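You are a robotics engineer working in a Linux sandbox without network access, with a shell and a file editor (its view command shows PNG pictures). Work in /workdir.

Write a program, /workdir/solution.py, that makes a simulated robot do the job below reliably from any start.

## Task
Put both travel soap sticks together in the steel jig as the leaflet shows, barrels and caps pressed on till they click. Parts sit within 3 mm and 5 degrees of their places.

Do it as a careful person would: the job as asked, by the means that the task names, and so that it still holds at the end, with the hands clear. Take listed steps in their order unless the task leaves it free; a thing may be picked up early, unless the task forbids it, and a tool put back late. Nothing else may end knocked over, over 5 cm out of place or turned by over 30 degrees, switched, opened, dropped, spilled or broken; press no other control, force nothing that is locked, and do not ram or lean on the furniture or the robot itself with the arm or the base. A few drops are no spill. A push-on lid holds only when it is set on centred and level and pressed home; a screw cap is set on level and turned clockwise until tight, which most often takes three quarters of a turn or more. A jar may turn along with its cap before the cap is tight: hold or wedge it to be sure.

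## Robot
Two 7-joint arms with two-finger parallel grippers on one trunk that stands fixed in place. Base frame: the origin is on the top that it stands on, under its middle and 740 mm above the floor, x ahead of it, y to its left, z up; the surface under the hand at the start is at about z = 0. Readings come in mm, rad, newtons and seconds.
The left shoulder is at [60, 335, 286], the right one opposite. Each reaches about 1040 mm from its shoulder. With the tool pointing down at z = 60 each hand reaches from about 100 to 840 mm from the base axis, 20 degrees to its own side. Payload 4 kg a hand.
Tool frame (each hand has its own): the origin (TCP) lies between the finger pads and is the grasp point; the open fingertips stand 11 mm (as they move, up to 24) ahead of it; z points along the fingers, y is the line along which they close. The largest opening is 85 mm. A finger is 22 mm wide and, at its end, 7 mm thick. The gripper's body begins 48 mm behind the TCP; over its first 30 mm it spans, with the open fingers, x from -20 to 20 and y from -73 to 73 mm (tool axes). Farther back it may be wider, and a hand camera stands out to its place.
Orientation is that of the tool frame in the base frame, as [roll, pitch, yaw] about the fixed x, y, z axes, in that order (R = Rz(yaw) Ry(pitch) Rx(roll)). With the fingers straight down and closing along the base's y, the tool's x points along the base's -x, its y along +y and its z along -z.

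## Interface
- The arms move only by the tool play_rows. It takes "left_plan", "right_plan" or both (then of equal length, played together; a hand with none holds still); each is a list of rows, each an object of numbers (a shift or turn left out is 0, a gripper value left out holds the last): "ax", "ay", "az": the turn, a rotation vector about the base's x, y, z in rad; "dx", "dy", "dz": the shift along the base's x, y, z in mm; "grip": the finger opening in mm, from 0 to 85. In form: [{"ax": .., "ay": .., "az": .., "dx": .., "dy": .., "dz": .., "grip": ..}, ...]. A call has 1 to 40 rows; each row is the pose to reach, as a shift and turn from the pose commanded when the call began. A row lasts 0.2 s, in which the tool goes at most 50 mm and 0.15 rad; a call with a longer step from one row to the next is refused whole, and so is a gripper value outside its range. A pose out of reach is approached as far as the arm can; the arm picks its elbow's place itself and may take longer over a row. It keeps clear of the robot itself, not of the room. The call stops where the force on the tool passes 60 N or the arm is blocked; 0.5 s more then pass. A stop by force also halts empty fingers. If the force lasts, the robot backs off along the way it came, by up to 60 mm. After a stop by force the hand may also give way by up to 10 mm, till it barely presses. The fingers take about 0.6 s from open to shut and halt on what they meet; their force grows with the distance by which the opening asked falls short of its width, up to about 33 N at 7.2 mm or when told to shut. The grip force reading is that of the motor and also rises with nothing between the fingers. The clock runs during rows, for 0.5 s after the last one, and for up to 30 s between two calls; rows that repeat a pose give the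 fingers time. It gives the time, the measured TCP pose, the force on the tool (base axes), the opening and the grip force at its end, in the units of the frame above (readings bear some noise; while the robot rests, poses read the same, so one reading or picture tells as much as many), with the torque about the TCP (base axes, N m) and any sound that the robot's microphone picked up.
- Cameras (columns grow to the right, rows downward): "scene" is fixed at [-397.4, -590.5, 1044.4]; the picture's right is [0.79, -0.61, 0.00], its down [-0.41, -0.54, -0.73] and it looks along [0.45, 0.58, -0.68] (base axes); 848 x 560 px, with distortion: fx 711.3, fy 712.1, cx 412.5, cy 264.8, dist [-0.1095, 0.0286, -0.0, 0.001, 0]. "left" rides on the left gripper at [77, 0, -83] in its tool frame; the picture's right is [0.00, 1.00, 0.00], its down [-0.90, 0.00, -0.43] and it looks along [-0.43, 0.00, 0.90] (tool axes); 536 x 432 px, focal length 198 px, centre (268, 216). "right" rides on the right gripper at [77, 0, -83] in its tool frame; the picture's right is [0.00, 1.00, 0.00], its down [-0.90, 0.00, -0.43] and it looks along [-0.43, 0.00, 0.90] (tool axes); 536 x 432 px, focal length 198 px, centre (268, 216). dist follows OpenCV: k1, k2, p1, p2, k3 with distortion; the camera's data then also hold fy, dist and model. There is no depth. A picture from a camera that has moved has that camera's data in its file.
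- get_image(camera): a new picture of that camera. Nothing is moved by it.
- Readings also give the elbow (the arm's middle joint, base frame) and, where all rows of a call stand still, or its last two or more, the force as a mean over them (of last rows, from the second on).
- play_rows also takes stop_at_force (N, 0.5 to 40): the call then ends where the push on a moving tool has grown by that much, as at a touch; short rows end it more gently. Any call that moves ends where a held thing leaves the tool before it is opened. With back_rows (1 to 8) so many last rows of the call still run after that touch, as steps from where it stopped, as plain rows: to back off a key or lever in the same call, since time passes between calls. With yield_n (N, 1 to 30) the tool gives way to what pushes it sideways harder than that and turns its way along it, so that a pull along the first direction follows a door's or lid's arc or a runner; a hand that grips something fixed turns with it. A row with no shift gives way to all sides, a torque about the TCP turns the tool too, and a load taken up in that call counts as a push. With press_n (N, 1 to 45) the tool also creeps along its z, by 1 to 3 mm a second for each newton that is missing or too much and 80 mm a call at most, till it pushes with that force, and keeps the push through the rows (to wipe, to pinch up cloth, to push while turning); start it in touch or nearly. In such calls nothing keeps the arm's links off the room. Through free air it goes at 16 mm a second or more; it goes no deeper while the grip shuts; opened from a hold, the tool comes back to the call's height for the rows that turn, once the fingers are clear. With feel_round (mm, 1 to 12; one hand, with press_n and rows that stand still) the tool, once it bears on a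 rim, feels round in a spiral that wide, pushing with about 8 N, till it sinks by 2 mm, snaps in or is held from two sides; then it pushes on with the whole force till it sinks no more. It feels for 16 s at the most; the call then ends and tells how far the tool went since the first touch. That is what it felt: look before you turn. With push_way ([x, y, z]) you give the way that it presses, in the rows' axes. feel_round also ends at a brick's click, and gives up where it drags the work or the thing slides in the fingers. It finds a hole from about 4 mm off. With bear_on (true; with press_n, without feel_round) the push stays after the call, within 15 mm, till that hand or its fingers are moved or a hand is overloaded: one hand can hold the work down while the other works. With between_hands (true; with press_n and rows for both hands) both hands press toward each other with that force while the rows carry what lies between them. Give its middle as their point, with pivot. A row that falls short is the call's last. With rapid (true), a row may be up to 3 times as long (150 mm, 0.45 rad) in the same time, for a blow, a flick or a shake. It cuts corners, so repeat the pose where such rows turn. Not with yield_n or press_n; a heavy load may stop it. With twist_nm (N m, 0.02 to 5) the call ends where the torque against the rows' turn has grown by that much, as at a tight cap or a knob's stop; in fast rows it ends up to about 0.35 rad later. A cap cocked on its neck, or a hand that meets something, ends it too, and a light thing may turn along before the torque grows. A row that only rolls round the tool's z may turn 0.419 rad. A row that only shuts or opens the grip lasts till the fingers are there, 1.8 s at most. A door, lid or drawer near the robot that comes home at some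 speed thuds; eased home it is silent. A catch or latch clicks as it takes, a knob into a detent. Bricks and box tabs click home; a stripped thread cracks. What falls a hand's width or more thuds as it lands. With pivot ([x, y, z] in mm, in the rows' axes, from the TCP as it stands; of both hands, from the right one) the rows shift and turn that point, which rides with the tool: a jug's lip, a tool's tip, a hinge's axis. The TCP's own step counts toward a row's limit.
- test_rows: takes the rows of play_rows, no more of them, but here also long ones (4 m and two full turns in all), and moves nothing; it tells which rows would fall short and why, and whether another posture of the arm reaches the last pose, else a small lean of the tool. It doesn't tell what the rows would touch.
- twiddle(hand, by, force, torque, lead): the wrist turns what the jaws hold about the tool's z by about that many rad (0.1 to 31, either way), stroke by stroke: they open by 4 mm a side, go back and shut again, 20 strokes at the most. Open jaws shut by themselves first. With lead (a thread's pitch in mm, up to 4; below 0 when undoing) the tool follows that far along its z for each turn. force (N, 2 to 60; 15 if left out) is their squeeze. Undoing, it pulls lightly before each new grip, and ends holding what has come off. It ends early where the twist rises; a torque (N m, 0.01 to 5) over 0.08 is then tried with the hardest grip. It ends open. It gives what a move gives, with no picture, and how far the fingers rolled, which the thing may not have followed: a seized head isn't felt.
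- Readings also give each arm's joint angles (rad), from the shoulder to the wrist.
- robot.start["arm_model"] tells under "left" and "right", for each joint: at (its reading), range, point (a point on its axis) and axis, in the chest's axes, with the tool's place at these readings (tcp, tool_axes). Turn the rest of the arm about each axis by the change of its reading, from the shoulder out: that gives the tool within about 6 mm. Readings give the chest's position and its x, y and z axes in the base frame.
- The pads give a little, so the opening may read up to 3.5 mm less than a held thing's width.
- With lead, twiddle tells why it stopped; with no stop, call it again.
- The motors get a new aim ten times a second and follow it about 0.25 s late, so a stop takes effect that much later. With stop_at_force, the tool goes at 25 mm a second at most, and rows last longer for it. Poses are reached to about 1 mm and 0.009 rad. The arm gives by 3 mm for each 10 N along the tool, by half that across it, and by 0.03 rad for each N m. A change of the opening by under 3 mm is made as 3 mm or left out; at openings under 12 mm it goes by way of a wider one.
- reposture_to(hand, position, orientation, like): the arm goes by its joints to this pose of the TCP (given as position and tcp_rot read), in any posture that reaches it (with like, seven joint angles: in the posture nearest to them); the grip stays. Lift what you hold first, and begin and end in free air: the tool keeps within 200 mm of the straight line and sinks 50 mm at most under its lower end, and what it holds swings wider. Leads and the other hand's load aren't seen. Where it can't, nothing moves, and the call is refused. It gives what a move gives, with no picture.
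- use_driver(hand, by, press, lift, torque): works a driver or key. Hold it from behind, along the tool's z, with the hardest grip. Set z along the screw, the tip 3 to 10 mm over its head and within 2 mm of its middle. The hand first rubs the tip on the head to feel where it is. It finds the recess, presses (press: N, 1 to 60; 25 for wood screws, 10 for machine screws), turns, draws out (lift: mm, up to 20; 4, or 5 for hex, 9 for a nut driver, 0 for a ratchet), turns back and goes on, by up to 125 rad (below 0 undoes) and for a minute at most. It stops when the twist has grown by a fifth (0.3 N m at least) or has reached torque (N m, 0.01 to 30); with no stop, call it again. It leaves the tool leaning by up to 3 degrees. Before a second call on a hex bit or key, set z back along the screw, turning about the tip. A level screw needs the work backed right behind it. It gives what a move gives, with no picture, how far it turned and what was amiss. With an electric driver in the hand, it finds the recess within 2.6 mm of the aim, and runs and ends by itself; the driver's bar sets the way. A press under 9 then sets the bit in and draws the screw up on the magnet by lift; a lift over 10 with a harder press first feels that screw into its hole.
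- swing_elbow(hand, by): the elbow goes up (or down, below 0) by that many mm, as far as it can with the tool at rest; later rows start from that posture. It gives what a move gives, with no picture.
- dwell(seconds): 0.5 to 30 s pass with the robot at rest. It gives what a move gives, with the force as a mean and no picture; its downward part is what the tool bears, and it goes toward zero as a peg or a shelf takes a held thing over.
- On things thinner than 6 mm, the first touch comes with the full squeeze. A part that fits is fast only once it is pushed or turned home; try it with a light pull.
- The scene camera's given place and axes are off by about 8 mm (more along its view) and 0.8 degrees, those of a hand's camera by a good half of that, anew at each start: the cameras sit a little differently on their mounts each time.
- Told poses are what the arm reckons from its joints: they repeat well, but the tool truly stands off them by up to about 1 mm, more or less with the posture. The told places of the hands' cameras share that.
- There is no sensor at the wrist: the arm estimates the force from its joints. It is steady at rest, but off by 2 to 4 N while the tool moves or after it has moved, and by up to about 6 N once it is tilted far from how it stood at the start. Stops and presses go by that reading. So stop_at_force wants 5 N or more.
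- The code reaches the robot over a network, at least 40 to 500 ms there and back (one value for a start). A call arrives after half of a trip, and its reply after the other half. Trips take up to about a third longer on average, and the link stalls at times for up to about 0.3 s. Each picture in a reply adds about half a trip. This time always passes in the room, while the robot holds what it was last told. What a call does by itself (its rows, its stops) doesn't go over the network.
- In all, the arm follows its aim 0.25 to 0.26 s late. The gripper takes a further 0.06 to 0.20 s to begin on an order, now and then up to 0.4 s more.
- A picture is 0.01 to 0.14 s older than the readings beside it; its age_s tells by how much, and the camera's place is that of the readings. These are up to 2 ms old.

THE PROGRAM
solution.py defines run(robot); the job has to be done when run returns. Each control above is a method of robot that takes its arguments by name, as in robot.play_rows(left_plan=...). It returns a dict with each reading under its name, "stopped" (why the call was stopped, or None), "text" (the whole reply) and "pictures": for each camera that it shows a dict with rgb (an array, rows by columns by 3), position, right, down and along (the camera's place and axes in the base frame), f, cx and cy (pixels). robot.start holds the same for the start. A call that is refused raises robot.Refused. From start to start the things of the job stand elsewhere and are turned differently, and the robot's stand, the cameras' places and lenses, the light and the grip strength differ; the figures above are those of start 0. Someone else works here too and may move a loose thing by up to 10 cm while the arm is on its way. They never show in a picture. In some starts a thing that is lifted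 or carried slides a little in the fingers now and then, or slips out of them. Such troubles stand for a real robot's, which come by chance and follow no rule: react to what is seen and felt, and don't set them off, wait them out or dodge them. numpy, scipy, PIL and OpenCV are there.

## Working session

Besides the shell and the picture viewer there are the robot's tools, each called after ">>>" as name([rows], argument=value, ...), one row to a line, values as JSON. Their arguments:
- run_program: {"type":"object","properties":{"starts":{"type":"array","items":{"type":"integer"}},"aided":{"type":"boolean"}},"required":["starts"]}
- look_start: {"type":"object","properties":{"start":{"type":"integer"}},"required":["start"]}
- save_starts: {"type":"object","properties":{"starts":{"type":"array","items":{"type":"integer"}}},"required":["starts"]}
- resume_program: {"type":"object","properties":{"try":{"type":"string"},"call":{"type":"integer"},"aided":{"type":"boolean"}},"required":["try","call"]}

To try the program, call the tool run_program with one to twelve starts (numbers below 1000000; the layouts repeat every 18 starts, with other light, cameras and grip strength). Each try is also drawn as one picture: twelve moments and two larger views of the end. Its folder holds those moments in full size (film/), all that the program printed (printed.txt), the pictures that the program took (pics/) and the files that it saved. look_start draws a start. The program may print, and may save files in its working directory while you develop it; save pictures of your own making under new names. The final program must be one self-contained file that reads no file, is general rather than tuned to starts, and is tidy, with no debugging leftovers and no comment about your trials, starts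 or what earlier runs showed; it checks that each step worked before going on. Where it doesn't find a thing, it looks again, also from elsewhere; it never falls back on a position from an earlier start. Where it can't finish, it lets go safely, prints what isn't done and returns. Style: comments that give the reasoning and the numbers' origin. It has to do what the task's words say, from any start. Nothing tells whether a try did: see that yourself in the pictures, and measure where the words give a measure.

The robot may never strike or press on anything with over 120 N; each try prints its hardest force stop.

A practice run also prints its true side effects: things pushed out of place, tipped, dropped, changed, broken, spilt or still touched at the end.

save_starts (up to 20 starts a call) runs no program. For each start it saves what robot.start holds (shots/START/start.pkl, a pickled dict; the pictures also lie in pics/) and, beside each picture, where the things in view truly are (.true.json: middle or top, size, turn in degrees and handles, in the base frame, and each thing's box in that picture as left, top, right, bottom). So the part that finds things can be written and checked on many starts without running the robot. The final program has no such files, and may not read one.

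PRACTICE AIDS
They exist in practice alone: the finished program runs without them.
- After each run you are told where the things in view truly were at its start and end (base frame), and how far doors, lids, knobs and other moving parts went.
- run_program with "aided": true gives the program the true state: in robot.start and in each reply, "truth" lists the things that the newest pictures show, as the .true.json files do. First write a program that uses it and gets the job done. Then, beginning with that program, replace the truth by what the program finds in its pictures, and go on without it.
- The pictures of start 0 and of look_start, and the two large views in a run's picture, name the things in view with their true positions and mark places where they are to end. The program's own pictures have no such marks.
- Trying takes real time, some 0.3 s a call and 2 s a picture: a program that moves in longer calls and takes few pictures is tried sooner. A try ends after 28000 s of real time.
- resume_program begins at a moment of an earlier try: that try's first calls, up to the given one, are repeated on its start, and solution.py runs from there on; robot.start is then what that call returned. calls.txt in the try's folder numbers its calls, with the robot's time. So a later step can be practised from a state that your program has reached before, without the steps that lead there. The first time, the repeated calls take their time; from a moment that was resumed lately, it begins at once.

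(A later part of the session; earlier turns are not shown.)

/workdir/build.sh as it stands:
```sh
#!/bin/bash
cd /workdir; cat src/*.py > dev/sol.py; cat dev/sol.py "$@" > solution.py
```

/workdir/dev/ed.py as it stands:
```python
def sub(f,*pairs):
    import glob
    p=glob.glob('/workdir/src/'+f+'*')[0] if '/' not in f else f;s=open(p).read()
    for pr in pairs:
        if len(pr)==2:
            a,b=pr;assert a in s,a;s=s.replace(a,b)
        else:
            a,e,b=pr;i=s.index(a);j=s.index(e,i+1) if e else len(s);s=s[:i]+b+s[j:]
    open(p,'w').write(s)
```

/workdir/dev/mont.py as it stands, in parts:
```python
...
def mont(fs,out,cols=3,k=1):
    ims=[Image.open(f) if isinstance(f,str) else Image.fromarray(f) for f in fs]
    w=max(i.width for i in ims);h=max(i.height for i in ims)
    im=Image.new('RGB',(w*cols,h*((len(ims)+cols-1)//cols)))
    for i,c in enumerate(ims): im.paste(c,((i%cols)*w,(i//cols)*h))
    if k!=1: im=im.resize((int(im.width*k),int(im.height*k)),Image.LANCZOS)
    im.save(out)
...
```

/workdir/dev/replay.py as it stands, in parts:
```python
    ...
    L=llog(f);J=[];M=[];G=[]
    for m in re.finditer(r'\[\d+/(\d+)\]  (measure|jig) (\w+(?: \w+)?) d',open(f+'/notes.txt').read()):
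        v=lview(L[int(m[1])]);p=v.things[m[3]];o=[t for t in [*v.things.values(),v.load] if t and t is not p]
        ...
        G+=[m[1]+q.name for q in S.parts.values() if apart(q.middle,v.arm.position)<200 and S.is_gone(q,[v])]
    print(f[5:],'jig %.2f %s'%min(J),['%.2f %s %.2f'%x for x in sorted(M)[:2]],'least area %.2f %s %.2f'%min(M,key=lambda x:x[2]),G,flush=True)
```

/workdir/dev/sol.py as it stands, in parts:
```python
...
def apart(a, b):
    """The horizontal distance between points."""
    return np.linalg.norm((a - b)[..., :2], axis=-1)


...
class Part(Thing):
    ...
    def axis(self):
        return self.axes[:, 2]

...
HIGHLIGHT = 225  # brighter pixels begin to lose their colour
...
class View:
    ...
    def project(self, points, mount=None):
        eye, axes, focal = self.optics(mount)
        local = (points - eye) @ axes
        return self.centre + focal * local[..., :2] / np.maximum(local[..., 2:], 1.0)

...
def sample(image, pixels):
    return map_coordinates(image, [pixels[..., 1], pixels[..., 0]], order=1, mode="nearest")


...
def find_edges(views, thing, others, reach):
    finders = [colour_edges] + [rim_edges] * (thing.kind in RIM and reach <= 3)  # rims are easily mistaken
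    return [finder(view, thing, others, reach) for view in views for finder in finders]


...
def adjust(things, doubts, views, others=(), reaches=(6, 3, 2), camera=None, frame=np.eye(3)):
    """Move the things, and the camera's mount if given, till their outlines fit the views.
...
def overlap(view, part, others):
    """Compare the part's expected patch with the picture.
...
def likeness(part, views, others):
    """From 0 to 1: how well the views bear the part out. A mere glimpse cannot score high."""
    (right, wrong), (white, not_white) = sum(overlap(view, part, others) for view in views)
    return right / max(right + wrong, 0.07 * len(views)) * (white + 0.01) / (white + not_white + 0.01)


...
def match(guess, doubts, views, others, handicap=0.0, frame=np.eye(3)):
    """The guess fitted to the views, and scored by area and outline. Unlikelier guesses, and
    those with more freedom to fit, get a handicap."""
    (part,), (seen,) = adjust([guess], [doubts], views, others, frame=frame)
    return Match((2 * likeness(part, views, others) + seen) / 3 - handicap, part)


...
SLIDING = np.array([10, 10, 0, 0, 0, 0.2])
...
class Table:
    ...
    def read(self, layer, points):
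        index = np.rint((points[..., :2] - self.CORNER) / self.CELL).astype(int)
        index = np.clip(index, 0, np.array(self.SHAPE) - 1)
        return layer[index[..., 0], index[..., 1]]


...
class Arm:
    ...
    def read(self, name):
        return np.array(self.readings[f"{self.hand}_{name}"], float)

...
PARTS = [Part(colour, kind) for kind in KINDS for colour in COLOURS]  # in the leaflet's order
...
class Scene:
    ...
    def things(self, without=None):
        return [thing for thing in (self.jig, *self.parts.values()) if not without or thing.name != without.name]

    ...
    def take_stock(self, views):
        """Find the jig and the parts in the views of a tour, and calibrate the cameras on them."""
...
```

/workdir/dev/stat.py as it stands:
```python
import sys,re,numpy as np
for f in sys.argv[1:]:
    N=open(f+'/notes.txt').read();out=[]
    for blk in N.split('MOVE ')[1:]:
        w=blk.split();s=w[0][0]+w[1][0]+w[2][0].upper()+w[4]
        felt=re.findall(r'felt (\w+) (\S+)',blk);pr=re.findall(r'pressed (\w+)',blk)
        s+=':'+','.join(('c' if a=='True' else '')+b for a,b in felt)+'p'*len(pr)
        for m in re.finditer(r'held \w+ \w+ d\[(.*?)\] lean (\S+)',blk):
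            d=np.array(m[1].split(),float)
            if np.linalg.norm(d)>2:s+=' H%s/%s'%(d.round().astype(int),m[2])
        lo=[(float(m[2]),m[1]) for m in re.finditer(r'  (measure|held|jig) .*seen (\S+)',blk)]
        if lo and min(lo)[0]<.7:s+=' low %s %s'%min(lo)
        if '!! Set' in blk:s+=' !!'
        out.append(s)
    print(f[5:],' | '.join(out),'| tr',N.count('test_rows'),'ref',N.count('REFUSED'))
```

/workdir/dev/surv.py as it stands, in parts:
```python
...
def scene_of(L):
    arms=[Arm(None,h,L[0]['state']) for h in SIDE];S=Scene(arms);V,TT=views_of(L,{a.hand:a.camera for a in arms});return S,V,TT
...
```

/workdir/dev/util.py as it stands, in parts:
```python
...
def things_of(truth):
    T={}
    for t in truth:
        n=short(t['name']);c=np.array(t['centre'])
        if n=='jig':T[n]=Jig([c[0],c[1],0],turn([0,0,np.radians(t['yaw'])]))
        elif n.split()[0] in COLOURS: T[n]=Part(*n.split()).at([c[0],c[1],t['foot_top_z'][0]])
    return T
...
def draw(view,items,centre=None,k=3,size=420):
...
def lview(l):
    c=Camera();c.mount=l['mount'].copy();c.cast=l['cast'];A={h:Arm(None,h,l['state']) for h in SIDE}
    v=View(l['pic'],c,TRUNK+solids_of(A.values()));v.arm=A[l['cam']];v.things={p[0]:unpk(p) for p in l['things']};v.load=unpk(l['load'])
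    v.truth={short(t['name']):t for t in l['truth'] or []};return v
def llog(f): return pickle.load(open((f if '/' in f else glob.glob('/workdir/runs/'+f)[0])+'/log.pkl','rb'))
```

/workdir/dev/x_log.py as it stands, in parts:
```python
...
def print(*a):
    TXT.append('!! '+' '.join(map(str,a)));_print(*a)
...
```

>>> run_program(starts=[35,36,37,39,40,41,42,43,44,45,46,47], aided=true)

```text
start 35: the program ran to its end; ended at 511 s after 237 calls; force stops 0; side effects: none; picture: runs/019_start35/film.png
truly, at the start (base frame, mm): steel jig middle [328.0, -58.0, 10.0], turned -91.0 degrees; purple case foot middle [51.0, 123.0, 12.0], turned 75.0 degrees; purple soap stick middle [88.0, 250.0, 35.0], turned 82.0 degrees; green case foot middle [226.0, -18.0, 12.0], turned -56.0 degrees; green soap stick middle [182.0, 51.0, 35.0], turned 51.0 degrees; purple case barrel middle [208.0, 119.0, 30.0], turned -1.0 degrees; purple case cap middle [124.0, -164.0, 20.0], turned 149.0 degrees; green case barrel middle [151.0, -62.0, 30.0], turned -65.0 degrees; green case cap middle [239.0, 286.0, 20.0], turned 146.0 degrees; soap stick leaflet middle [498.0, 6.0, 133.0], turned -94.0 degrees
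truly, at the end (base frame, mm): steel jig middle [328.0, -58.0, 10.0], turned -91.0 degrees; purple case foot middle [330.0, -6.0, 26.0], turned 77.0 degrees; green case foot middle [327.0, -109.0, 26.0], turned -54.0 degrees; purple case barrel middle [330.0, -6.0, 61.0], turned -1.0 degrees; purple case cap middle [330.0, -6.0, 93.0], turned 149.0 degrees; green case barrel middle [327.0, -109.0, 61.0], turned -62.0 degrees; green case cap middle [327.0, -109.0, 93.0], turned 147.0 degrees
Both soap sticks are put together; barrels and caps clicked home.

start 36: the program ran to its end; ended at 603 s after 288 calls; force stops 0; side effects: none; picture: runs/019_start36/film.png
truly, at the start (base frame, mm): steel jig middle [113.0, 115.0, 10.0], turned 0.0 degrees; purple case foot middle [139.0, 427.0, 12.0], turned 64.0 degrees; purple soap stick middle [236.0, 10.0, 35.0], turned -55.0 degrees; green case foot middle [222.0, -121.0, 12.0], turned 158.0 degrees; green soap stick middle [58.0, -131.0, 35.0], turned 19.0 degrees; purple case barrel middle [131.0, 239.0, 30.0], turned -101.0 degrees; purple case cap middle [114.0, 2.0, 20.0], turned -1.0 degrees; green case barrel middle [305.0, 100.0, 30.0], turned 22.0 degrees; green case cap middle [297.0, 373.0, 20.0], turned 24.0 degrees; soap stick leaflet middle [487.0, 82.0, 133.0], turned -93.0 degrees
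truly, at the end (base frame, mm): steel jig middle [113.0, 115.0, 10.0], turned 0.0 degrees; purple case foot middle [61.0, 115.0, 26.0], turned 20.0 degrees; purple soap stick middle [61.0, 115.0, 72.0], turned -55.0 degrees; green case foot middle [165.0, 115.0, 26.0], turned 172.0 degrees; purple case barrel middle [61.0, 115.0, 61.0], turned -71.0 degrees; purple case cap middle [61.0, 115.0, 93.0], turned -1.0 degrees; green case barrel middle [165.0, 115.0, 61.0], turned 22.0 degrees; green case cap middle [165.0, 115.0, 93.0], turned -5.0 degrees
Setback: the green foot is no longer where it was.
Both soap sticks are put together; barrels and caps clicked home.

start 37: the program ran to its end; ended at 1262 s after 560 calls; force stops 0; side effects: none; picture: runs/019_start37/film.png
truly, at the start (base frame, mm): steel jig middle [65.0, 173.0, 10.0], turned -177.0 degrees; purple case foot middle [339.0, 34.0, 12.0], turned -38.0 degrees; purple soap stick middle [225.0, 230.0, 35.0], turned 85.0 degrees; green case foot middle [137.0, -86.0, 12.0], turned -160.0 degrees; green soap stick middle [273.0, -216.0, 35.0], turned -89.0 degrees; purple case barrel middle [212.0, -120.0, 30.0], turned -3.0 degrees; purple case cap middle [286.0, -147.0, 20.0], turned 33.0 degrees; green case barrel middle [10.0, -213.0, 30.0], turned 173.0 degrees; green case cap middle [249.0, -26.0, 20.0], turned 170.0 degrees; soap stick leaflet middle [516.0, -78.0, 133.0], turned -85.0 degrees
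truly, at the end (base frame, mm): steel jig middle [65.0, 173.0, 10.0], turned -177.0 degrees; purple case foot middle [117.0, 177.0, 26.0], turned -39.0 degrees; purple case barrel middle [117.0, 177.0, 61.0], turned -3.0 degrees; purple case cap middle [117.0, 177.0, 93.0], turned 32.0 degrees; green case barrel middle [13.0, 169.0, 61.0], turned 58.0 degrees; green case cap middle [13.0, 169.0, 93.0], turned 26.0 degrees
Setback: the purple foot is no longer where it was.
Setback: the purple foot slipped out of the fingers.
Setback: the purple stick slipped out of the fingers.
Setback: the green cap slipped out of the fingers.
Setback: the green cap slipped out of the fingers.
Both soap sticks are put together; barrels and caps clicked home.

start 39: the program ran to its end; ended at 524 s after 239 calls; force stops 0; side effects: none; picture: runs/019_start39/film.png
truly, at the start (base frame, mm): steel jig middle [244.0, -38.0, 10.0], turned 29.0 degrees; purple case foot middle [40.0, 110.0, 12.0], turned -84.0 degrees; purple soap stick middle [74.0, 224.0, 35.0], turned 109.0 degrees; green case foot middle [255.0, -350.0, 12.0], turned 139.0 degrees; green soap stick middle [103.0, -113.0, 35.0], turned -90.0 degrees; purple case barrel middle [260.0, -178.0, 30.0], turned 79.0 degrees; purple case cap middle [53.0, -177.0, 20.0], turned 27.0 degrees; green case barrel middle [314.0, 263.0, 30.0], turned -6.0 degrees; green case cap middle [83.0, -14.0, 20.0], turned -165.0 degrees; soap stick leaflet middle [479.0, -104.0, 133.0], turned -92.0 degrees
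truly, at the end (base frame, mm): steel jig middle [244.0, -38.0, 10.0], turned 29.0 degrees; purple case foot middle [198.0, -63.0, 26.0], turned -83.0 degrees; green case foot middle [290.0, -14.0, 26.0], turned 141.0 degrees; purple case barrel middle [198.0, -63.0, 61.0], turned 80.0 degrees; purple case cap middle [198.0, -63.0, 93.0], turned 21.0 degrees; green case barrel middle [290.0, -14.0, 61.0], turned -5.0 degrees; green case cap middle [290.0, -14.0, 93.0], turned -166.0 degrees
Both soap sticks are put together; barrels and caps clicked home.

start 40: the program ran to its end; ended at 631 s after 291 calls; force stops 0; side effects: none; picture: runs/019_start40/film.png
truly, at the start (base frame, mm): steel jig middle [198.0, -50.0, 10.0], turned -90.0 degrees; purple case foot middle [76.0, -117.0, 12.0], turned -100.0 degrees; purple soap stick middle [79.0, 162.0, 35.0], turned 63.0 degrees; green case foot middle [111.0, -19.0, 12.0], turned 123.0 degrees; green soap stick middle [323.0, -238.0, 35.0], turned -72.0 degrees; purple case barrel middle [122.0, -235.0, 30.0], turned 93.0 degrees; purple case cap middle [320.0, -32.0, 20.0], turned -178.0 degrees; green case barrel middle [71.0, 55.0, 30.0], turned -93.0 degrees; green case cap middle [233.0, 143.0, 20.0], turned 165.0 degrees; soap stick leaflet middle [489.0, -123.0, 133.0], turned -82.0 degrees
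truly, at the end (base frame, mm): steel jig middle [198.0, -50.0, 10.0], turned -90.0 degrees; purple case foot middle [199.0, 2.0, 26.0], turned -101.0 degrees; green case foot middle [199.0, -102.0, 26.0], turned 124.0 degrees; purple case barrel middle [199.0, 2.0, 61.0], turned 90.0 degrees; purple case cap middle [199.0, 2.0, 93.0], turned -178.0 degrees; green case barrel middle [199.0, -102.0, 61.0], turned -93.0 degrees; green case cap middle [199.0, -102.0, 93.0], turned 165.0 degrees
Setback: the purple stick slipped out of the fingers.
Both soap sticks are put together; barrels and caps clicked home.

start 41: the program ran to its end; ended at 598 s after 238 calls; force stops 0; side effects: none; picture: runs/019_start41/film.png
truly, at the start (base frame, mm): steel jig middle [102.0, 50.0, 10.0], turned 90.0 degrees; purple case foot middle [145.0, -149.0, 12.0], turned 173.0 degrees; purple soap stick middle [208.0, -315.0, 35.0], turned 125.0 degrees; green case foot middle [71.0, 210.0, 12.0], turned -129.0 degrees; green soap stick middle [19.0, 80.0, 35.0], turned 155.0 degrees; purple case barrel middle [232.0, -34.0, 30.0], turned -158.0 degrees; purple case cap middle [270.0, 171.0, 20.0], turned 16.0 degrees; green case barrel middle [252.0, -110.0, 30.0], turned 74.0 degrees; green case cap middle [219.0, -243.0, 20.0], turned -39.0 degrees
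truly, at the end (base frame, mm): steel jig middle [102.0, 50.0, 10.0], turned 90.0 degrees; purple case foot middle [103.0, -2.0, 26.0], turned -70.0 degrees; purple soap stick middle [103.0, -2.0, 72.0], turned -160.0 degrees; green case foot middle [102.0, 101.0, 26.0], turned -84.0 degrees; purple case barrel middle [103.0, -2.0, 61.0], turned -101.0 degrees; purple case cap middle [103.0, -2.0, 93.0], turned -45.0 degrees; green case barrel middle [102.0, 101.0, 61.0], turned 73.0 degrees; green case cap middle [102.0, 101.0, 93.0], turned -39.0 degrees
Both soap sticks are put together; barrels and caps clicked home.

start 42: the program ran to its end; ended at 616 s after 302 calls; force stops 0; side effects: none; picture: runs/019_start42/film.png
truly, at the start (base frame, mm): steel jig middle [205.0, -38.0, 10.0], turned 39.0 degrees; purple case foot middle [125.0, -254.0, 12.0], turned 2.0 degrees; purple soap stick middle [229.0, -174.0, 35.0], turned -71.0 degrees; green case foot middle [143.0, 269.0, 12.0], turned 171.0 degrees; green soap stick middle [111.0, 132.0, 35.0], turned -156.0 degrees; purple case barrel middle [59.0, 226.0, 30.0], turned -146.0 degrees; purple case cap middle [288.0, 133.0, 20.0], turned -72.0 degrees; green case barrel middle [271.0, -254.0, 30.0], turned -70.0 degrees; green case cap middle [24.0, -229.0, 20.0], turned 152.0 degrees
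truly, at the end (base frame, mm): steel jig middle [205.0, -38.0, 10.0], turned 39.0 degrees; purple case foot middle [165.0, -72.0, 26.0], turned 8.0 degrees; purple soap stick middle [164.0, -71.0, 72.0], turned -71.0 degrees; green case foot middle [245.0, -5.0, 26.0], turned 172.0 degrees; purple case barrel middle [165.0, -71.0, 61.0], turned 121.0 degrees; purple case cap middle [165.0, -71.0, 93.0], turned -72.0 degrees; green case barrel middle [245.0, -5.0, 61.0], turned -69.0 degrees; green case cap middle [245.0, -5.0, 93.0], turned -110.0 degrees
Setback: the purple foot is no longer where it was.
Both soap sticks are put together; barrels and caps clicked home.

start 43: the program ran to its end; ended at 538 s after 243 calls; force stops 0; side effects: none; picture: runs/019_start43/film.png
truly, at the start (base frame, mm): steel jig middle [240.0, -79.0, 10.0], turned -109.0 degrees; purple case foot middle [95.0, 164.0, 12.0], turned -122.0 degrees; purple soap stick middle [88.0, 64.0, 35.0], turned -74.0 degrees; green soap stick middle [300.0, -345.0, 35.0], turned -127.0 degrees; purple case barrel middle [97.0, -223.0, 30.0], turned -170.0 degrees; purple case cap middle [183.0, -343.0, 20.0], turned 36.0 degrees; green case barrel middle [-12.0, 189.0, 30.0], turned -81.0 degrees; green case cap middle [187.0, 127.0, 20.0], turned -110.0 degrees; soap stick leaflet middle [504.0, 2.0, 133.0], turned -85.0 degrees
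truly, at the end (base frame, mm): steel jig middle [240.0, -79.0, 10.0], turned -109.0 degrees; purple case foot middle [257.0, -30.0, 26.0], turned -121.0 degrees; green case foot middle [223.0, -128.0, 26.0], turned 106.0 degrees; purple case barrel middle [257.0, -30.0, 61.0], turned -168.0 degrees; purple case cap middle [257.0, -30.0, 93.0], turned 20.0 degrees; green case barrel middle [223.0, -128.0, 61.0], turned -77.0 degrees; green case cap middle [223.0, -128.0, 93.0], turned -113.0 degrees
Both soap sticks are put together; barrels and caps clicked home.

start 44: the program ran to its end; ended at 745 s after 325 calls; force stops 0; side effects: none; picture: runs/019_start44/film.png
truly, at the start (base frame, mm): steel jig middle [143.0, -137.0, 10.0], turned -115.0 degrees; purple case foot middle [14.0, -176.0, 12.0], turned 169.0 degrees; green case foot middle [282.0, -247.0, 12.0], turned 9.0 degrees; green soap stick middle [332.0, -119.0, 35.0], turned 123.0 degrees; purple case barrel middle [255.0, 19.0, 30.0], turned 156.0 degrees; purple case cap middle [208.0, -296.0, 20.0], turned -35.0 degrees; green case barrel middle [166.0, 22.0, 30.0], turned -69.0 degrees; green case cap middle [113.0, 159.0, 20.0], turned 98.0 degrees; soap stick leaflet middle [473.0, -61.0, 133.0], turned -88.0 degrees
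truly, at the end (base frame, mm): steel jig middle [143.0, -137.0, 10.0], turned -115.0 degrees; purple case foot middle [165.0, -91.0, 26.0], turned 172.0 degrees; green case foot middle [122.0, -184.0, 26.0], turned 69.0 degrees; purple case barrel middle [165.0, -91.0, 61.0], turned 157.0 degrees; purple case cap middle [165.0, -91.0, 93.0], turned -34.0 degrees; green case barrel middle [122.0, -184.0, 61.0], turned -131.0 degrees; green case cap middle [122.0, -184.0, 93.0], turned 128.0 degrees
Setback: the green barrel was not found.
Setback: the green barrel was not found.
Both soap sticks are put together; barrels and caps clicked home.

start 45: the program ran to its end; ended at 590 s after 288 calls; force stops 0; side effects: none; picture: runs/019_start45/film.png
truly, at the start (base frame, mm): steel jig middle [244.0, 88.0, 10.0], turned -17.0 degrees; purple case foot middle [31.0, 163.0, 12.0], turned 82.0 degrees; purple soap stick middle [232.0, 428.0, 35.0], turned -124.0 degrees; green case foot middle [184.0, -78.0, 12.0], turned -166.0 degrees; green soap stick middle [331.0, -36.0, 35.0], turned -80.0 degrees; purple case barrel middle [241.0, 234.0, 30.0], turned -121.0 degrees; purple case cap middle [26.0, -122.0, 20.0], turned 169.0 degrees; green case barrel middle [98.0, -43.0, 30.0], turned 48.0 degrees; green case cap middle [277.0, 311.0, 20.0], turned -28.0 degrees; soap stick leaflet middle [514.0, 76.0, 133.0], turned -87.0 degrees
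truly, at the end (base frame, mm): steel jig middle [244.0, 88.0, 10.0], turned -17.0 degrees; purple case foot middle [195.0, 103.0, 26.0], turned 80.0 degrees; green case foot middle [294.0, 73.0, 26.0], turned 179.0 degrees; purple case barrel middle [195.0, 103.0, 61.0], turned -121.0 degrees; purple case cap middle [195.0, 103.0, 93.0], turned 169.0 degrees; green case barrel middle [294.0, 73.0, 61.0], turned 49.0 degrees; green case cap middle [294.0, 73.0, 93.0], turned -29.0 degrees
Setback: the green foot is no longer where it was.
Both soap sticks are put together; barrels and caps clicked home.

start 46: the program ran to its end; ended at 508 s after 238 calls; force stops 0; side effects: none; picture: runs/019_start46/film.png
truly, at the start (base frame, mm): steel jig middle [330.0, -20.0, 10.0], turned 88.0 degrees; purple case foot middle [87.0, 29.0, 12.0], turned -12.0 degrees; purple soap stick middle [168.0, 130.0, 35.0], turned -78.0 degrees; green case foot middle [259.0, -175.0, 12.0], turned -69.0 degrees; green soap stick middle [202.0, -139.0, 35.0], turned 84.0 degrees; purple case barrel middle [271.0, -322.0, 30.0], turned 26.0 degrees; purple case cap middle [15.0, -190.0, 20.0], turned -156.0 degrees; green case barrel middle [252.0, 158.0, 30.0], turned -112.0 degrees; green case cap middle [179.0, 27.0, 20.0], turned -177.0 degrees; soap stick leaflet middle [500.0, -195.0, 133.0], turned -90.0 degrees
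truly, at the end (base frame, mm): steel jig middle [330.0, -20.0, 10.0], turned 88.0 degrees; purple case foot middle [328.0, -73.0, 26.0], turned 5.0 degrees; green case foot middle [332.0, 33.0, 26.0], turned -69.0 degrees; purple case barrel middle [328.0, -73.0, 61.0], turned 29.0 degrees; purple case cap middle [328.0, -73.0, 93.0], turned -112.0 degrees; green case barrel middle [332.0, 33.0, 61.0], turned -112.0 degrees; green case cap middle [332.0, 33.0, 93.0], turned -178.0 degrees
Both soap sticks are put together; barrels and caps clicked home.

start 47: the program ran to its end; ended at 511 s after 237 calls; force stops 0; side effects: none; picture: runs/019_start47/film.png
truly, at the start (base frame, mm): steel jig middle [215.0, -92.0, 10.0], turned -89.0 degrees; purple case foot middle [103.0, 50.0, 12.0], turned -2.0 degrees; purple soap stick middle [217.0, 162.0, 35.0], turned 91.0 degrees; green case foot middle [233.0, -386.0, 12.0], turned 28.0 degrees; green soap stick middle [202.0, -280.0, 35.0], turned 39.0 degrees; purple case barrel middle [31.0, -101.0, 30.0], turned 166.0 degrees; purple case cap middle [99.0, -192.0, 20.0], turned -105.0 degrees; green case barrel middle [331.0, -135.0, 30.0], turned -111.0 degrees; green case cap middle [189.0, 57.0, 20.0], turned 89.0 degrees; soap stick leaflet middle [525.0, -91.0, 133.0], turned -88.0 degrees
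truly, at the end (base frame, mm): steel jig middle [215.0, -92.0, 10.0], turned -89.0 degrees; purple case foot middle [215.0, -40.0, 26.0], turned -2.0 degrees; green case foot middle [216.0, -144.0, 26.0], turned 27.0 degrees; purple case barrel middle [215.0, -40.0, 61.0], turned 164.0 degrees; purple case cap middle [215.0, -40.0, 93.0], turned -105.0 degrees; green case barrel middle [216.0, -144.0, 61.0], turned -109.0 degrees; green case cap middle [216.0, -144.0, 93.0], turned 91.0 degrees
Both soap sticks are put together; barrels and caps clicked home.
```

```bash
cd /workdir && export OMP_NUM_THREADS=1 OPENBLAS_NUM_THREADS=1 && python3 dev/stat.py runs/019*; cat > /tmp/a.py <<'EOF'
import sys;sys.path.insert(0,'/workdir/dev')
from util import *
L=llog('019_start44')
ims=[];V=[]
for i in range(0,32):
    v=lview(L[i]);T=v.truth.get('green barrel')
    if T:print(i,T['centre'],T.get('tilt'),end='; ')
    if 20<=i<30:V.append(v)
TT={}
for v in V:TT.update(v.truth)
th=things_of(TT.values());p=th['green barrel'];o=[t for t in V[0].things.values()]
print([t.name for t in o])
for v in V: print(overlap(v,p,o).ravel());ims.append(draw(v,[(e,p) for e in find_edges([v],p,o,3)],p.middle,5,250))
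print(match(p,SLIDING,V,o).score,likeness(p,V,o))
mont(ims,'v.png',5)
EOF
python3 /tmp/a.py
```

```text
019_start35 gfL0:-0.0 | pfR0:-0.2 | gbL0:3.9p | pbR0:3.0p | gsR0:-0.6 | psR-30:-0.3 | gcR0:c-0.4 | pcL0:c0.1 | tr 0 ref 0
019_start36 gfR0: !! | gfR0:0.2 | pfL-30:-0.1 | gbR0:3.2p | pbR-10:3.8p | gsL0:-0.4 | psR0:-0.1 | gcL-10:c-0.2 | pcR-10:c-0.1 | tr 0 ref 0
019_start37 gfR0:0.0 | pfR0: !! | pfR0: !! | pfR0:0.2 | gbL-20:5.7p | pbR0:5.1p | gsR0:0.3 | psR0: !! | psR0:-0.4 | gcR0: !! | gcL-115: !! | gcR-45: | gcR0:c-0.1 | pcR0:c-0.1 | tr 0 ref 0
019_start39 gfL10:-2.5 H[ 1  0 -3]/0.0 | pfR0:0.1 | gbL0:2.2p H[-2  1 -1]/1.5 | pbL0:2.9p | gsL0:-0.3 | psR-20:-0.1 | gcL-20:c0.1 | pcL0:c-0.3 | tr 0 ref 0
019_start40 gfL-10:0.1 | pfL0:0.1 | gbR-10:3.1p | pbL-10:2.9p H[ 0 -1  3]/0.2 | gsL0:-0.2 | psR0: !! | psR0:0.5 | gcR0:c-0.1 | pcL0:c0.2 | tr 0 ref 0
019_start41 gfR-10:0.1 | pfL-10:-0.3 | gbR0:3.0p | pbL-10:3.2p | gsR0:-0.4 | psL0:-0.3 | gcL0:c-0.1 | pcR0:c0.3 | tr 0 ref 0
019_start42 gfR-10:0.2 | pfL-20: !! | pfL0:-0.1 | gbL0:3.3p | pbR-10:4.1p | gsR0:-0.5 | psL0:-0.1 | gcL-10:18.2,17.7,18.2,c0.1 | pcR0:c0.6 | tr 0 ref 0
019_start43 gfL-10:-0.1 | pfR0:0.3 | gbR0:5.1p H[0 0 2]/0.3 | pbL-10:5.3p | gsR0:-0.7 | psR0:2.0p H[0 0 3]/0.4 | gcR0:1.0p | pcL-10:c0.4 H[ 1 -2  1]/0.3 | tr 0 ref 0
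019_start44 gfL0:-0.2 | pfL0:-0.0 !! | gbL0:5.2p H[0 1 2]/0.1 | pbL0:3.1p | gsL0:0.0 | psR0:-0.0 | gcR-20:c-0.3 | pcL0:c-0.4 | tr 0 ref 0
019_start45 gfL0: !! | gfL0:0.1 | pfR0:-0.2 | gbL-10:3.9p | pbR0:-0.5p H[ 0 -2 -3]/0.1 | gsR0:-0.7 | psL-10:-0.5 | gcR0:c-2.2 | pcL0:c0.4 | tr 0 ref 0
019_start46 gfL0:0.0 | pfR-20:-0.2 | gbR0:2.9p | pbL0:3.7p | gsL0:-0.5 | psR0:-0.5 | gcR0:c-0.1 | pcL0:c-0.1 | tr 0 ref 0
019_start47 gfL10:0.1 H[-2 -1  0]/0.3 | pfR-10:-0.2 | gbL0:3.6p | pbL0:3.8p H[-2  0  0]/0.1 | gsL0:-0.3 | psR0:-0.3 | gcL0:c0.5 H[-2  0  1]/0.1 | pcL0:c0.1 | tr 0 ref 0
0 [166.0, 22.0, 30.0] 0; 1 [166.0, 22.0, 30.0] 0; 2 [166.0, 22.0, 30.0] 0; 3 [166.0, 22.0, 30.0] 0; 4 [166.0, 22.0, 30.0] 0; 5 [166.0, 22.0, 30.0] 0; 6 [166.0, 22.0, 30.0] 0; 7 [166.0, 22.0, 30.0] 0; 8 [166.0, 22.0, 30.0] 0; 9 [166.0, 22.0, 30.0] 0; 10 [166.0, 22.0, 30.0] 0; 11 [166.0, 22.0, 30.0] 0; 12 [166.0, 22.0, 30.0] 0; 13 [166.0, 22.0, 30.0] 0; 14 [166.0, 22.0, 30.0] 0; 15 [166.0, 22.0, 30.0] 0; 16 [166.0, 22.0, 30.0] 0; 17 [166.0, 22.0, 30.0] 0; 18 [166.0, 22.0, 30.0] 0; 19 [166.0, 22.0, 30.0] 0; 20 [166.0, 22.0, 30.0] 0; 21 [166.0, 22.0, 30.0] 0; 22 [166.0, 22.0, 30.0] 0; 23 [166.0, 22.0, 30.0] 0; 24 [166.0, 22.0, 30.0] 0; 25 [166.0, 22.0, 30.0] 0; 26 [166.0, 22.0, 30.0] 0; 27 [166.0, 22.0, 30.0] 0; 28 [166.0, 22.0, 30.0] 0; 29 [166.0, 22.0, 30.0] 0; 30 [166.0, 22.0, 30.0] 0; 31 [166.0, 22.0, 30.0] 0; ['jig', 'green cap', 'purple stick', 'purple cap', 'green stick', 'purple barrel', 'green foot', 'purple foot']
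[0. 0. 0. 0.]
[0.57 0.33 1.95 0.05]
[0.4  0.25 1.85 0.15]
[0.31 0.3  1.97 0.03]
[0.88 0.2  1.99 0.01]
[0. 0. 0. 0.]
[0.75 1.04 2.   0.  ]
[0.33 2.22 2.   0.  ]
[0.63 1.36 1.99 0.01]
[0.98 0.26 1.97 0.02]
0.5591636383000774 0.44094792933710886
```

View /workdir/v.png

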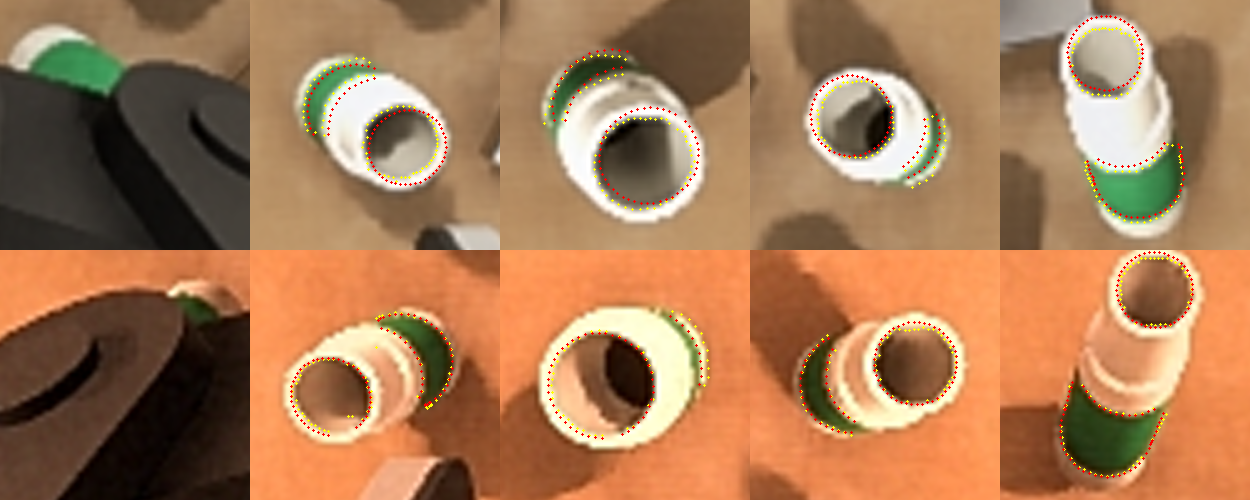

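>>> save_starts(starts=[1000,1001,1002,1003,1004,1005,1006,1007,1008,1009,1010,1011,1012,1013,1014,1015,1016,1017,1018,1019])

```text
shots/1000: start.pkl, pics/000_scene.true.json, pics/000_right.true.json, pics/000_left.true.json
shots/1001: start.pkl, pics/000_scene.true.json, pics/000_right.true.json, pics/000_left.true.json
shots/1002: start.pkl, pics/000_scene.true.json, pics/000_right.true.json, pics/000_left.true.json
shots/1003: start.pkl, pics/000_scene.true.json, pics/000_right.true.json, pics/000_left.true.json
shots/1004: start.pkl, pics/000_scene.true.json, pics/000_right.true.json, pics/000_left.true.json
shots/1005: start.pkl, pics/000_scene.true.json, pics/000_right.true.json, pics/000_left.true.json
shots/1006: start.pkl, pics/000_scene.true.json, pics/000_right.true.json, pics/000_left.true.json
shots/1007: start.pkl, pics/000_scene.true.json, pics/000_right.true.json, pics/000_left.true.json
shots/1008: start.pkl, pics/000_scene.true.json, pics/000_right.true.json, pics/000_left.true.json
shots/1009: start.pkl, pics/000_scene.true.json, pics/000_right.true.json, pics/000_left.true.json
shots/1010: start.pkl, pics/000_scene.true.json, pics/000_right.true.json, pics/000_left.true.json
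shots/1011: start.pkl, pics/000_scene.true.json, pics/000_right.true.json, pics/000_left.true.json
shots/1012: start.pkl, pics/000_scene.true.json, pics/000_right.true.json, pics/000_left.true.json
shots/1013: start.pkl, pics/000_scene.true.json, pics/000_right.true.json, pics/000_left.true.json
shots/1014: start.pkl, pics/000_scene.true.json, pics/000_right.true.json, pics/000_left.true.json
shots/1015: start.pkl, pics/000_scene.true.json, pics/000_right.true.json, pics/000_left.true.json
shots/1016: start.pkl, pics/000_scene.true.json, pics/000_right.true.json, pics/000_left.true.json
shots/1017: start.pkl, pics/000_scene.true.json, pics/000_right.true.json, pics/000_left.true.json
shots/1018: start.pkl, pics/000_scene.true.json, pics/000_right.true.json, pics/000_left.true.json
shots/1019: start.pkl, pics/000_scene.true.json, pics/000_right.true.json, pics/000_left.true.json
```

```bash
cd /workdir && export OMP_NUM_THREADS=1 OPENBLAS_NUM_THREADS=1 && ls shots | wc -l; cat dev/surv.py; cat > /tmp/a.py <<'EOF'
import sys;sys.path.insert(0,'/workdir/dev')
from util import *
L=llog('019_start44')
ims=[]
for i in (26,27):
    v=lview(L[i]);ims.append(draw(v,[],None,1.1));print(v.camera.cast)
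    for n in('green stick','purple stick','green cap','green foot'):
        t=v.things[n];print(n,v.rgb[tuple(np.clip(v.project(t.origin+t.axis*t.height),0,v.size-1).astype(int)[::-1])],end=' ')
    m=v.maps['green']>0;print(np.histogram(v.rgb[m][:,0],[0,150,180,200,220,230,240,245,250,256])[0])
    v.rgb=np.dstack([v.maps['purple']>0,v.maps['green']>0,v.maps['grey']>0])*200.
    ims.append(draw(v,[],None,1.1))
mont(ims,'v.png',2)
EOF
python3 /tmp/a.py
```

```text
45
from util import *
import time
def views_of(L,cams):
    V=[];TT={}
    for l in L:
        A={h:Arm(None,h,l['state']) for h in SIDE}
        V.append(View(l['pic'],cams[l['cam']],TRUNK+solids_of(A.values())));TT.update({short(t['name']):t for t in l['truth'] or []})
    return V,TT
def scene_of(L):
    arms=[Arm(None,h,L[0]['state']) for h in SIDE];S=Scene(arms);V,TT=views_of(L,{a.hand:a.camera for a in arms});return S,V,TT
def report(S,V,TT):
    out=[]
    for p in [S.jig]+PARTS:
        f=S.parts.get(p.name) if p.name!='jig' else p
        if not f: out.append(p.name+' MISSING');continue
        e=np.linalg.norm((f.middle-TT[p.name]['centre'])[:2]) if p.name in TT else -1
        if p.name=='jig': out.append('jig %.1f %.1f'%(e,np.degrees(wrap(np.arctan2(f.axes[1,0],f.axes[0,0])-np.radians(TT['jig']['yaw'])))));continue
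        _,(se,)=adjust([f],[SLIDING],V,S.things(f),(2,))
        out.append('%s%s %.1f %.2f/%.2f%s'%(p.colour[0],p.kind[0],e,likeness(f,V,S.things(f)),se,'' if f.axis[2]>.99 else ' z%.1f'%f.axis[2]))
    return ' | '.join(out)
if __name__=='__main__':
  for f in sys.argv[1:]:
    S,V,TT=scene_of(llog(f)[:10]);t0=time.time()
    try: S.take_stock(V)
    except Trouble as t: print(f,t);continue
    print(f[5:],round(time.time()-t0),report(S,V,TT),flush=True)
[-0.39 -0.27]
green stick [255. 241. 160.] purple stick [255. 184. 202.] green cap [132. 210. 114.] green foot [115. 157.  82.] [3235  194   99   72   40   34   13   25 2515]
[-0.39 -0.27]
green stick [254. 250. 164.] purple stick [253. 190. 208.] green cap [147. 220. 121.] green foot [103. 160.  79.] [4031  657  153  197   91   75   33   65 2676]
```

View /workdir/v.png

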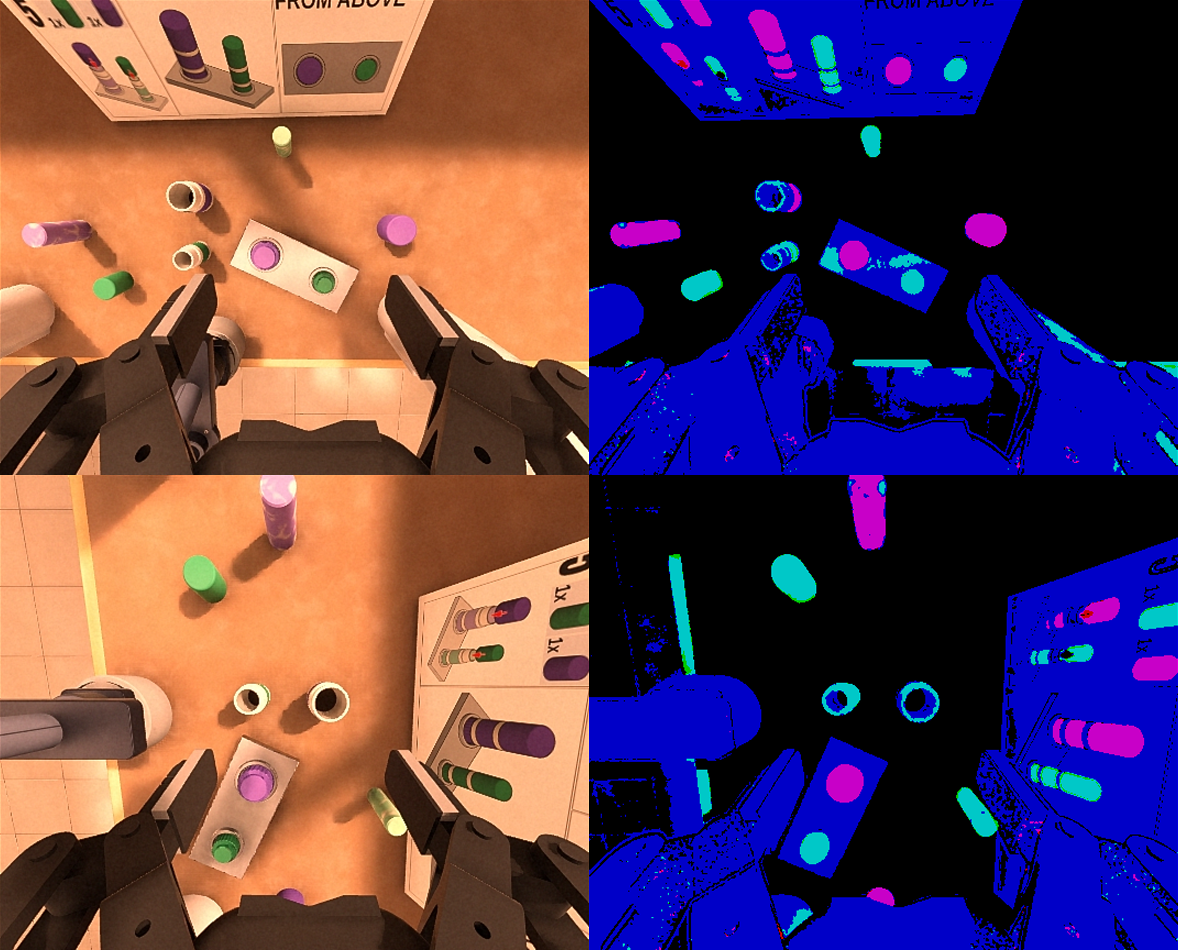

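```bash
cd /workdir && export OMP_NUM_THREADS=1 OPENBLAS_NUM_THREADS=1 && cat > dev/reg.py <<'EOF'
# offline regression: first-survey scores and close-view scores, one line per run
from surv import *
import re
for f in sys.argv[1:]:
    L=llog(f);S,V,TT=scene_of(L[:10]);out=[]
    try: S.take_stock(V)
    except Trouble as t: print(f,t);continue
    sc=[]
    for p in PARTS:
        q=S.parts.get(p.name)
        if not q or (p.name in TT and apart(q.middle,np.array(TT[p.name]['centre']))>4) or q.axis[2]<.99: out.append(p.name+' BAD');continue
        sc.append((match(q,SLIDING,V,S.things(q)).score,p.colour[0]+p.kind[0]))
    J=[];M=[];G=[]
    for m in re.finditer(r'\[\d+/(\d+)\]  (measure|jig) (\w+(?: \w+)?) d',open(f+'/notes.txt').read()):
        v=lview(L[int(m[1])]);p=v.things[m[3]];o=[t for t in [*v.things.values(),v.load] if t and t is not p]
        if m[2]=='jig': J.append((adjust([p],[SLIDING],[v],o)[1][0],m[1]))
        else: M.append((match(p,SLIDING,[v],o).score,m[1]+p.colour[0]+p.kind[0]))
    print(f[5:].replace('_start',':'),*out,'%.2f%s'%min(sc),'jig %.2f'%min(J)[0],'%.2f %s'%min(M),'%.3f'%np.mean([m[0] for m in M]),flush=True)
EOF
cat > dev/reg.sh <<'EOF'
#!/bin/bash
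export OMP_NUM_THREADS=1 OPENBLAS_NUM_THREADS=1; cd /workdir; o=$1; shift; ls -d "$@" | xargs -P2 -n4 python3 dev/reg.py | sort > $o
EOF
chmod +x dev/reg.sh; time dev/reg.sh /tmp/r0.txt runs/01[789]*
cat > /tmp/e.py <<'EOF'
import sys;sys.path.insert(0,'dev')
from ed import sub
sub('20',('''np.minimum(greenness - 0.09, over_red),''','''np.minimum(greenness - 0.09, np.minimum(over_red, -over_green - 0.02)),'''),
('''    clear &= shown | white | (sample(view.rgb[..., 1], pixels) < HIGHLIGHT)
''','''    bleached = sample(view.rgb[..., 1], pixels) > HIGHLIGHT
'''),
('''[[coloured & shown, coloured ^ shown], [white''','''[[coloured & shown, (coloured ^ shown) & ~bleached], [white'''))
EOF
python3 /tmp/e.py; ./build.sh dev/x_log.py; dev/reg.sh /tmp/r1.txt runs/01[789]*; paste /tmp/r0.txt <(cut -d' ' -f2- /tmp/r1.txt)
```

```text
017:21 0.78gb jig 0.99 0.79 71gb 0.917	0.80gb jig 0.99 0.81 79pb 0.924
017:22 0.77pb jig 0.93 0.78 21gb 0.907	0.77pb jig 0.93 0.81 21gb 0.913
017:23 0.68pb jig 0.93 0.81 39ps 0.930	0.67pb jig 0.93 0.81 39ps 0.930
017:31 0.68pb jig 0.87 0.79 39ps 0.916	0.68pb jig 0.87 0.79 39ps 0.916
017:32 0.75gb jig 0.93 0.85 16pf 0.912	0.75gb jig 0.93 0.85 16pf 0.914
017:33 0.79pb jig 0.99 0.66 23gf 0.911	0.79pb jig 0.99 0.66 23gf 0.911
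017:38 0.77gb jig 0.98 0.76 21gb 0.931	0.77gb jig 0.98 0.81 16pf 0.939
018:22 0.77pb jig 0.92 0.75 34gs 0.911	0.77pb jig 0.92 0.77 34gs 0.914
018:24 0.77pb jig 0.99 0.81 34gs 0.924	0.77pb jig 0.99 0.81 34gs 0.925
018:25 0.79pb jig 1.00 0.78 24gb 0.893	0.79pb jig 1.00 0.81 25pb 0.900
018:27 0.87pb jig 0.99 0.80 34gs 0.922	0.87pb jig 0.99 0.80 34gs 0.922
018:28 0.70gb jig 1.00 0.66 86pb 0.903	0.70gb jig 1.00 0.66 86pb 0.904
018:29 0.83gb jig 1.00 0.80 39ps 0.921	0.83gb jig 1.00 0.80 39ps 0.921
018:30 0.85gf jig 0.99 0.76 46gs 0.920	0.85gf jig 0.99 0.78 46gs 0.921
018:34 0.82pb jig 1.00 0.67 63ps 0.919	0.82pb jig 1.00 0.67 63ps 0.922
019:35 0.77pb jig 0.98 0.82 35ps 0.914	0.78pb jig 0.98 0.82 35ps 0.915
019:36 0.78gb jig 0.88 0.87 46gs 0.934	0.78gb jig 0.88 0.87 46gs 0.934
019:37 0.79gb jig 1.00 0.77 54gb 0.932	0.83pb jig 1.00 0.77 54gb 0.936
019:39 0.79gb jig 1.00 0.80 26pb 0.919	0.79gb jig 1.00 0.80 26pb 0.919
019:40 0.84gb jig 1.00 0.74 34gs 0.921	0.84gb jig 1.00 0.76 34gs 0.922
019:41 0.78pb jig 0.93 0.82 14gf 0.927	0.78pb jig 0.93 0.83 14gf 0.927
019:42 0.74pb jig 0.99 0.83 31pf 0.926	0.74pb jig 0.99 0.83 31pf 0.926
019:43 0.80pb jig 0.97 0.80 34gs 0.917	0.80pb jig 0.97 0.80 34gs 0.917
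019:44 green barrel BAD 0.78pb jig 0.99 0.79 65ps 0.915	0.70gb jig 0.99 0.79 65ps 0.917
019:45 purple barrel BAD 0.77gb jig 0.99 0.75 38pb 0.898	purple barrel BAD 0.79gb jig 0.99 0.75 38pb 0.898
019:46 0.77pb jig 1.00 0.79 34gs 0.920	0.77pb jig 1.00 0.79 34gs 0.920
019:47 0.82gb jig 1.00 0.80 39ps 0.916	0.82gb jig 1.00 0.80 39ps 0.916
real	3m14.087s
user	5m57.220s
sys	0m2.631s
```

>>> save_starts(starts=[1020,1021,1022,1023,1024,1025,1026,1027,1028,1029,1030,1031,1032,1033,1034,1035,1036,1037,1038,1039])

```text
shots/1020: start.pkl, pics/000_scene.true.json, pics/000_right.true.json, pics/000_left.true.json
shots/1021: start.pkl, pics/000_scene.true.json, pics/000_right.true.json, pics/000_left.true.json
shots/1022: start.pkl, pics/000_scene.true.json, pics/000_right.true.json, pics/000_left.true.json
shots/1023: start.pkl, pics/000_scene.true.json, pics/000_right.true.json, pics/000_left.true.json
shots/1024: start.pkl, pics/000_scene.true.json, pics/000_right.true.json, pics/000_left.true.json
shots/1025: start.pkl, pics/000_scene.true.json, pics/000_right.true.json, pics/000_left.true.json
shots/1026: start.pkl, pics/000_scene.true.json, pics/000_right.true.json, pics/000_left.true.json
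shots/1027: start.pkl, pics/000_scene.true.json, pics/000_right.true.json, pics/000_left.true.json
shots/1028: start.pkl, pics/000_scene.true.json, pics/000_right.true.json, pics/000_left.true.json
shots/1029: start.pkl, pics/000_scene.true.json, pics/000_right.true.json, pics/000_left.true.json
shots/1030: start.pkl, pics/000_scene.true.json, pics/000_right.true.json, pics/000_left.true.json
shots/1031: start.pkl, pics/000_scene.true.json, pics/000_right.true.json, pics/000_left.true.json
shots/1032: start.pkl, pics/000_scene.true.json, pics/000_right.true.json, pics/000_left.true.json
shots/1033: start.pkl, pics/000_scene.true.json, pics/000_right.true.json, pics/000_left.true.json
shots/1034: start.pkl, pics/000_scene.true.json, pics/000_right.true.json, pics/000_left.true.json
shots/1035: start.pkl, pics/000_scene.true.json, pics/000_right.true.json, pics/000_left.true.json
shots/1036: start.pkl, pics/000_scene.true.json, pics/000_right.true.json, pics/000_left.true.json
shots/1037: start.pkl, pics/000_scene.true.json, pics/000_right.true.json, pics/000_left.true.json
shots/1038: start.pkl, pics/000_scene.true.json, pics/000_right.true.json, pics/000_left.true.json
shots/1039: start.pkl, pics/000_scene.true.json, pics/000_right.true.json, pics/000_left.true.json
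```

>>> save_starts(starts=[1040,1041,1042,1043,1044,1045,1046,1047,1048,1049,1050,1051,1052,1053,1054,1055,1056,1057,1058,1059])

```text
shots/1040: start.pkl, pics/000_scene.true.json, pics/000_right.true.json, pics/000_left.true.json
shots/1041: start.pkl, pics/000_scene.true.json, pics/000_right.true.json, pics/000_left.true.json
shots/1042: start.pkl, pics/000_scene.true.json, pics/000_right.true.json, pics/000_left.true.json
shots/1043: start.pkl, pics/000_scene.true.json, pics/000_right.true.json, pics/000_left.true.json
shots/1044: start.pkl, pics/000_scene.true.json, pics/000_right.true.json, pics/000_left.true.json
shots/1045: start.pkl, pics/000_scene.true.json, pics/000_right.true.json, pics/000_left.true.json
shots/1046: start.pkl, pics/000_scene.true.json, pics/000_right.true.json, pics/000_left.true.json
shots/1047: start.pkl, pics/000_scene.true.json, pics/000_right.true.json, pics/000_left.true.json
shots/1048: start.pkl, pics/000_scene.true.json, pics/000_right.true.json, pics/000_left.true.json
shots/1049: start.pkl, pics/000_scene.true.json, pics/000_right.true.json, pics/000_left.true.json
shots/1050: start.pkl, pics/000_scene.true.json, pics/000_right.true.json, pics/000_left.true.json
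shots/1051: start.pkl, pics/000_scene.true.json, pics/000_right.true.json, pics/000_left.true.json
shots/1052: start.pkl, pics/000_scene.true.json, pics/000_right.true.json, pics/000_left.true.json
shots/1053: start.pkl, pics/000_scene.true.json, pics/000_right.true.json, pics/000_left.true.json
shots/1054: start.pkl, pics/000_scene.true.json, pics/000_right.true.json, pics/000_left.true.json
shots/1055: start.pkl, pics/000_scene.true.json, pics/000_right.true.json, pics/000_left.true.json
shots/1056: start.pkl, pics/000_scene.true.json, pics/000_right.true.json, pics/000_left.true.json
shots/1057: start.pkl, pics/000_scene.true.json, pics/000_right.true.json, pics/000_left.true.json
shots/1058: start.pkl, pics/000_scene.true.json, pics/000_right.true.json, pics/000_left.true.json
shots/1059: start.pkl, pics/000_scene.true.json, pics/000_right.true.json, pics/000_left.true.json
```

>>> save_starts(starts=[1060,1061,1062,1063,1064,1065,1066,1067,1068,1069,1070,1071,1072,1073,1074,1075,1076,1077,1078,1079])

```text
shots/1060: start.pkl, pics/000_scene.true.json, pics/000_right.true.json, pics/000_left.true.json
shots/1061: start.pkl, pics/000_scene.true.json, pics/000_right.true.json, pics/000_left.true.json
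shots/1062: start.pkl, pics/000_scene.true.json, pics/000_right.true.json, pics/000_left.true.json
shots/1063: start.pkl, pics/000_scene.true.json, pics/000_right.true.json, pics/000_left.true.json
shots/1064: start.pkl, pics/000_scene.true.json, pics/000_right.true.json, pics/000_left.true.json
shots/1065: start.pkl, pics/000_scene.true.json, pics/000_right.true.json, pics/000_left.true.json
shots/1066: start.pkl, pics/000_scene.true.json, pics/000_right.true.json, pics/000_left.true.json
shots/1067: start.pkl, pics/000_scene.true.json, pics/000_right.true.json, pics/000_left.true.json
shots/1068: start.pkl, pics/000_scene.true.json, pics/000_right.true.json, pics/000_left.true.json
shots/1069: start.pkl, pics/000_scene.true.json, pics/000_right.true.json, pics/000_left.true.json
shots/1070: start.pkl, pics/000_scene.true.json, pics/000_right.true.json, pics/000_left.true.json
shots/1071: start.pkl, pics/000_scene.true.json, pics/000_right.true.json, pics/000_left.true.json
shots/1072: start.pkl, pics/000_scene.true.json, pics/000_right.true.json, pics/000_left.true.json
shots/1073: start.pkl, pics/000_scene.true.json, pics/000_right.true.json, pics/000_left.true.json
shots/1074: start.pkl, pics/000_scene.true.json, pics/000_right.true.json, pics/000_left.true.json
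shots/1075: start.pkl, pics/000_scene.true.json, pics/000_right.true.json, pics/000_left.true.json
shots/1076: start.pkl, pics/000_scene.true.json, pics/000_right.true.json, pics/000_left.true.json
shots/1077: start.pkl, pics/000_scene.true.json, pics/000_right.true.json, pics/000_left.true.json
shots/1078: start.pkl, pics/000_scene.true.json, pics/000_right.true.json, pics/000_left.true.json
shots/1079: start.pkl, pics/000_scene.true.json, pics/000_right.true.json, pics/000_left.true.json
```

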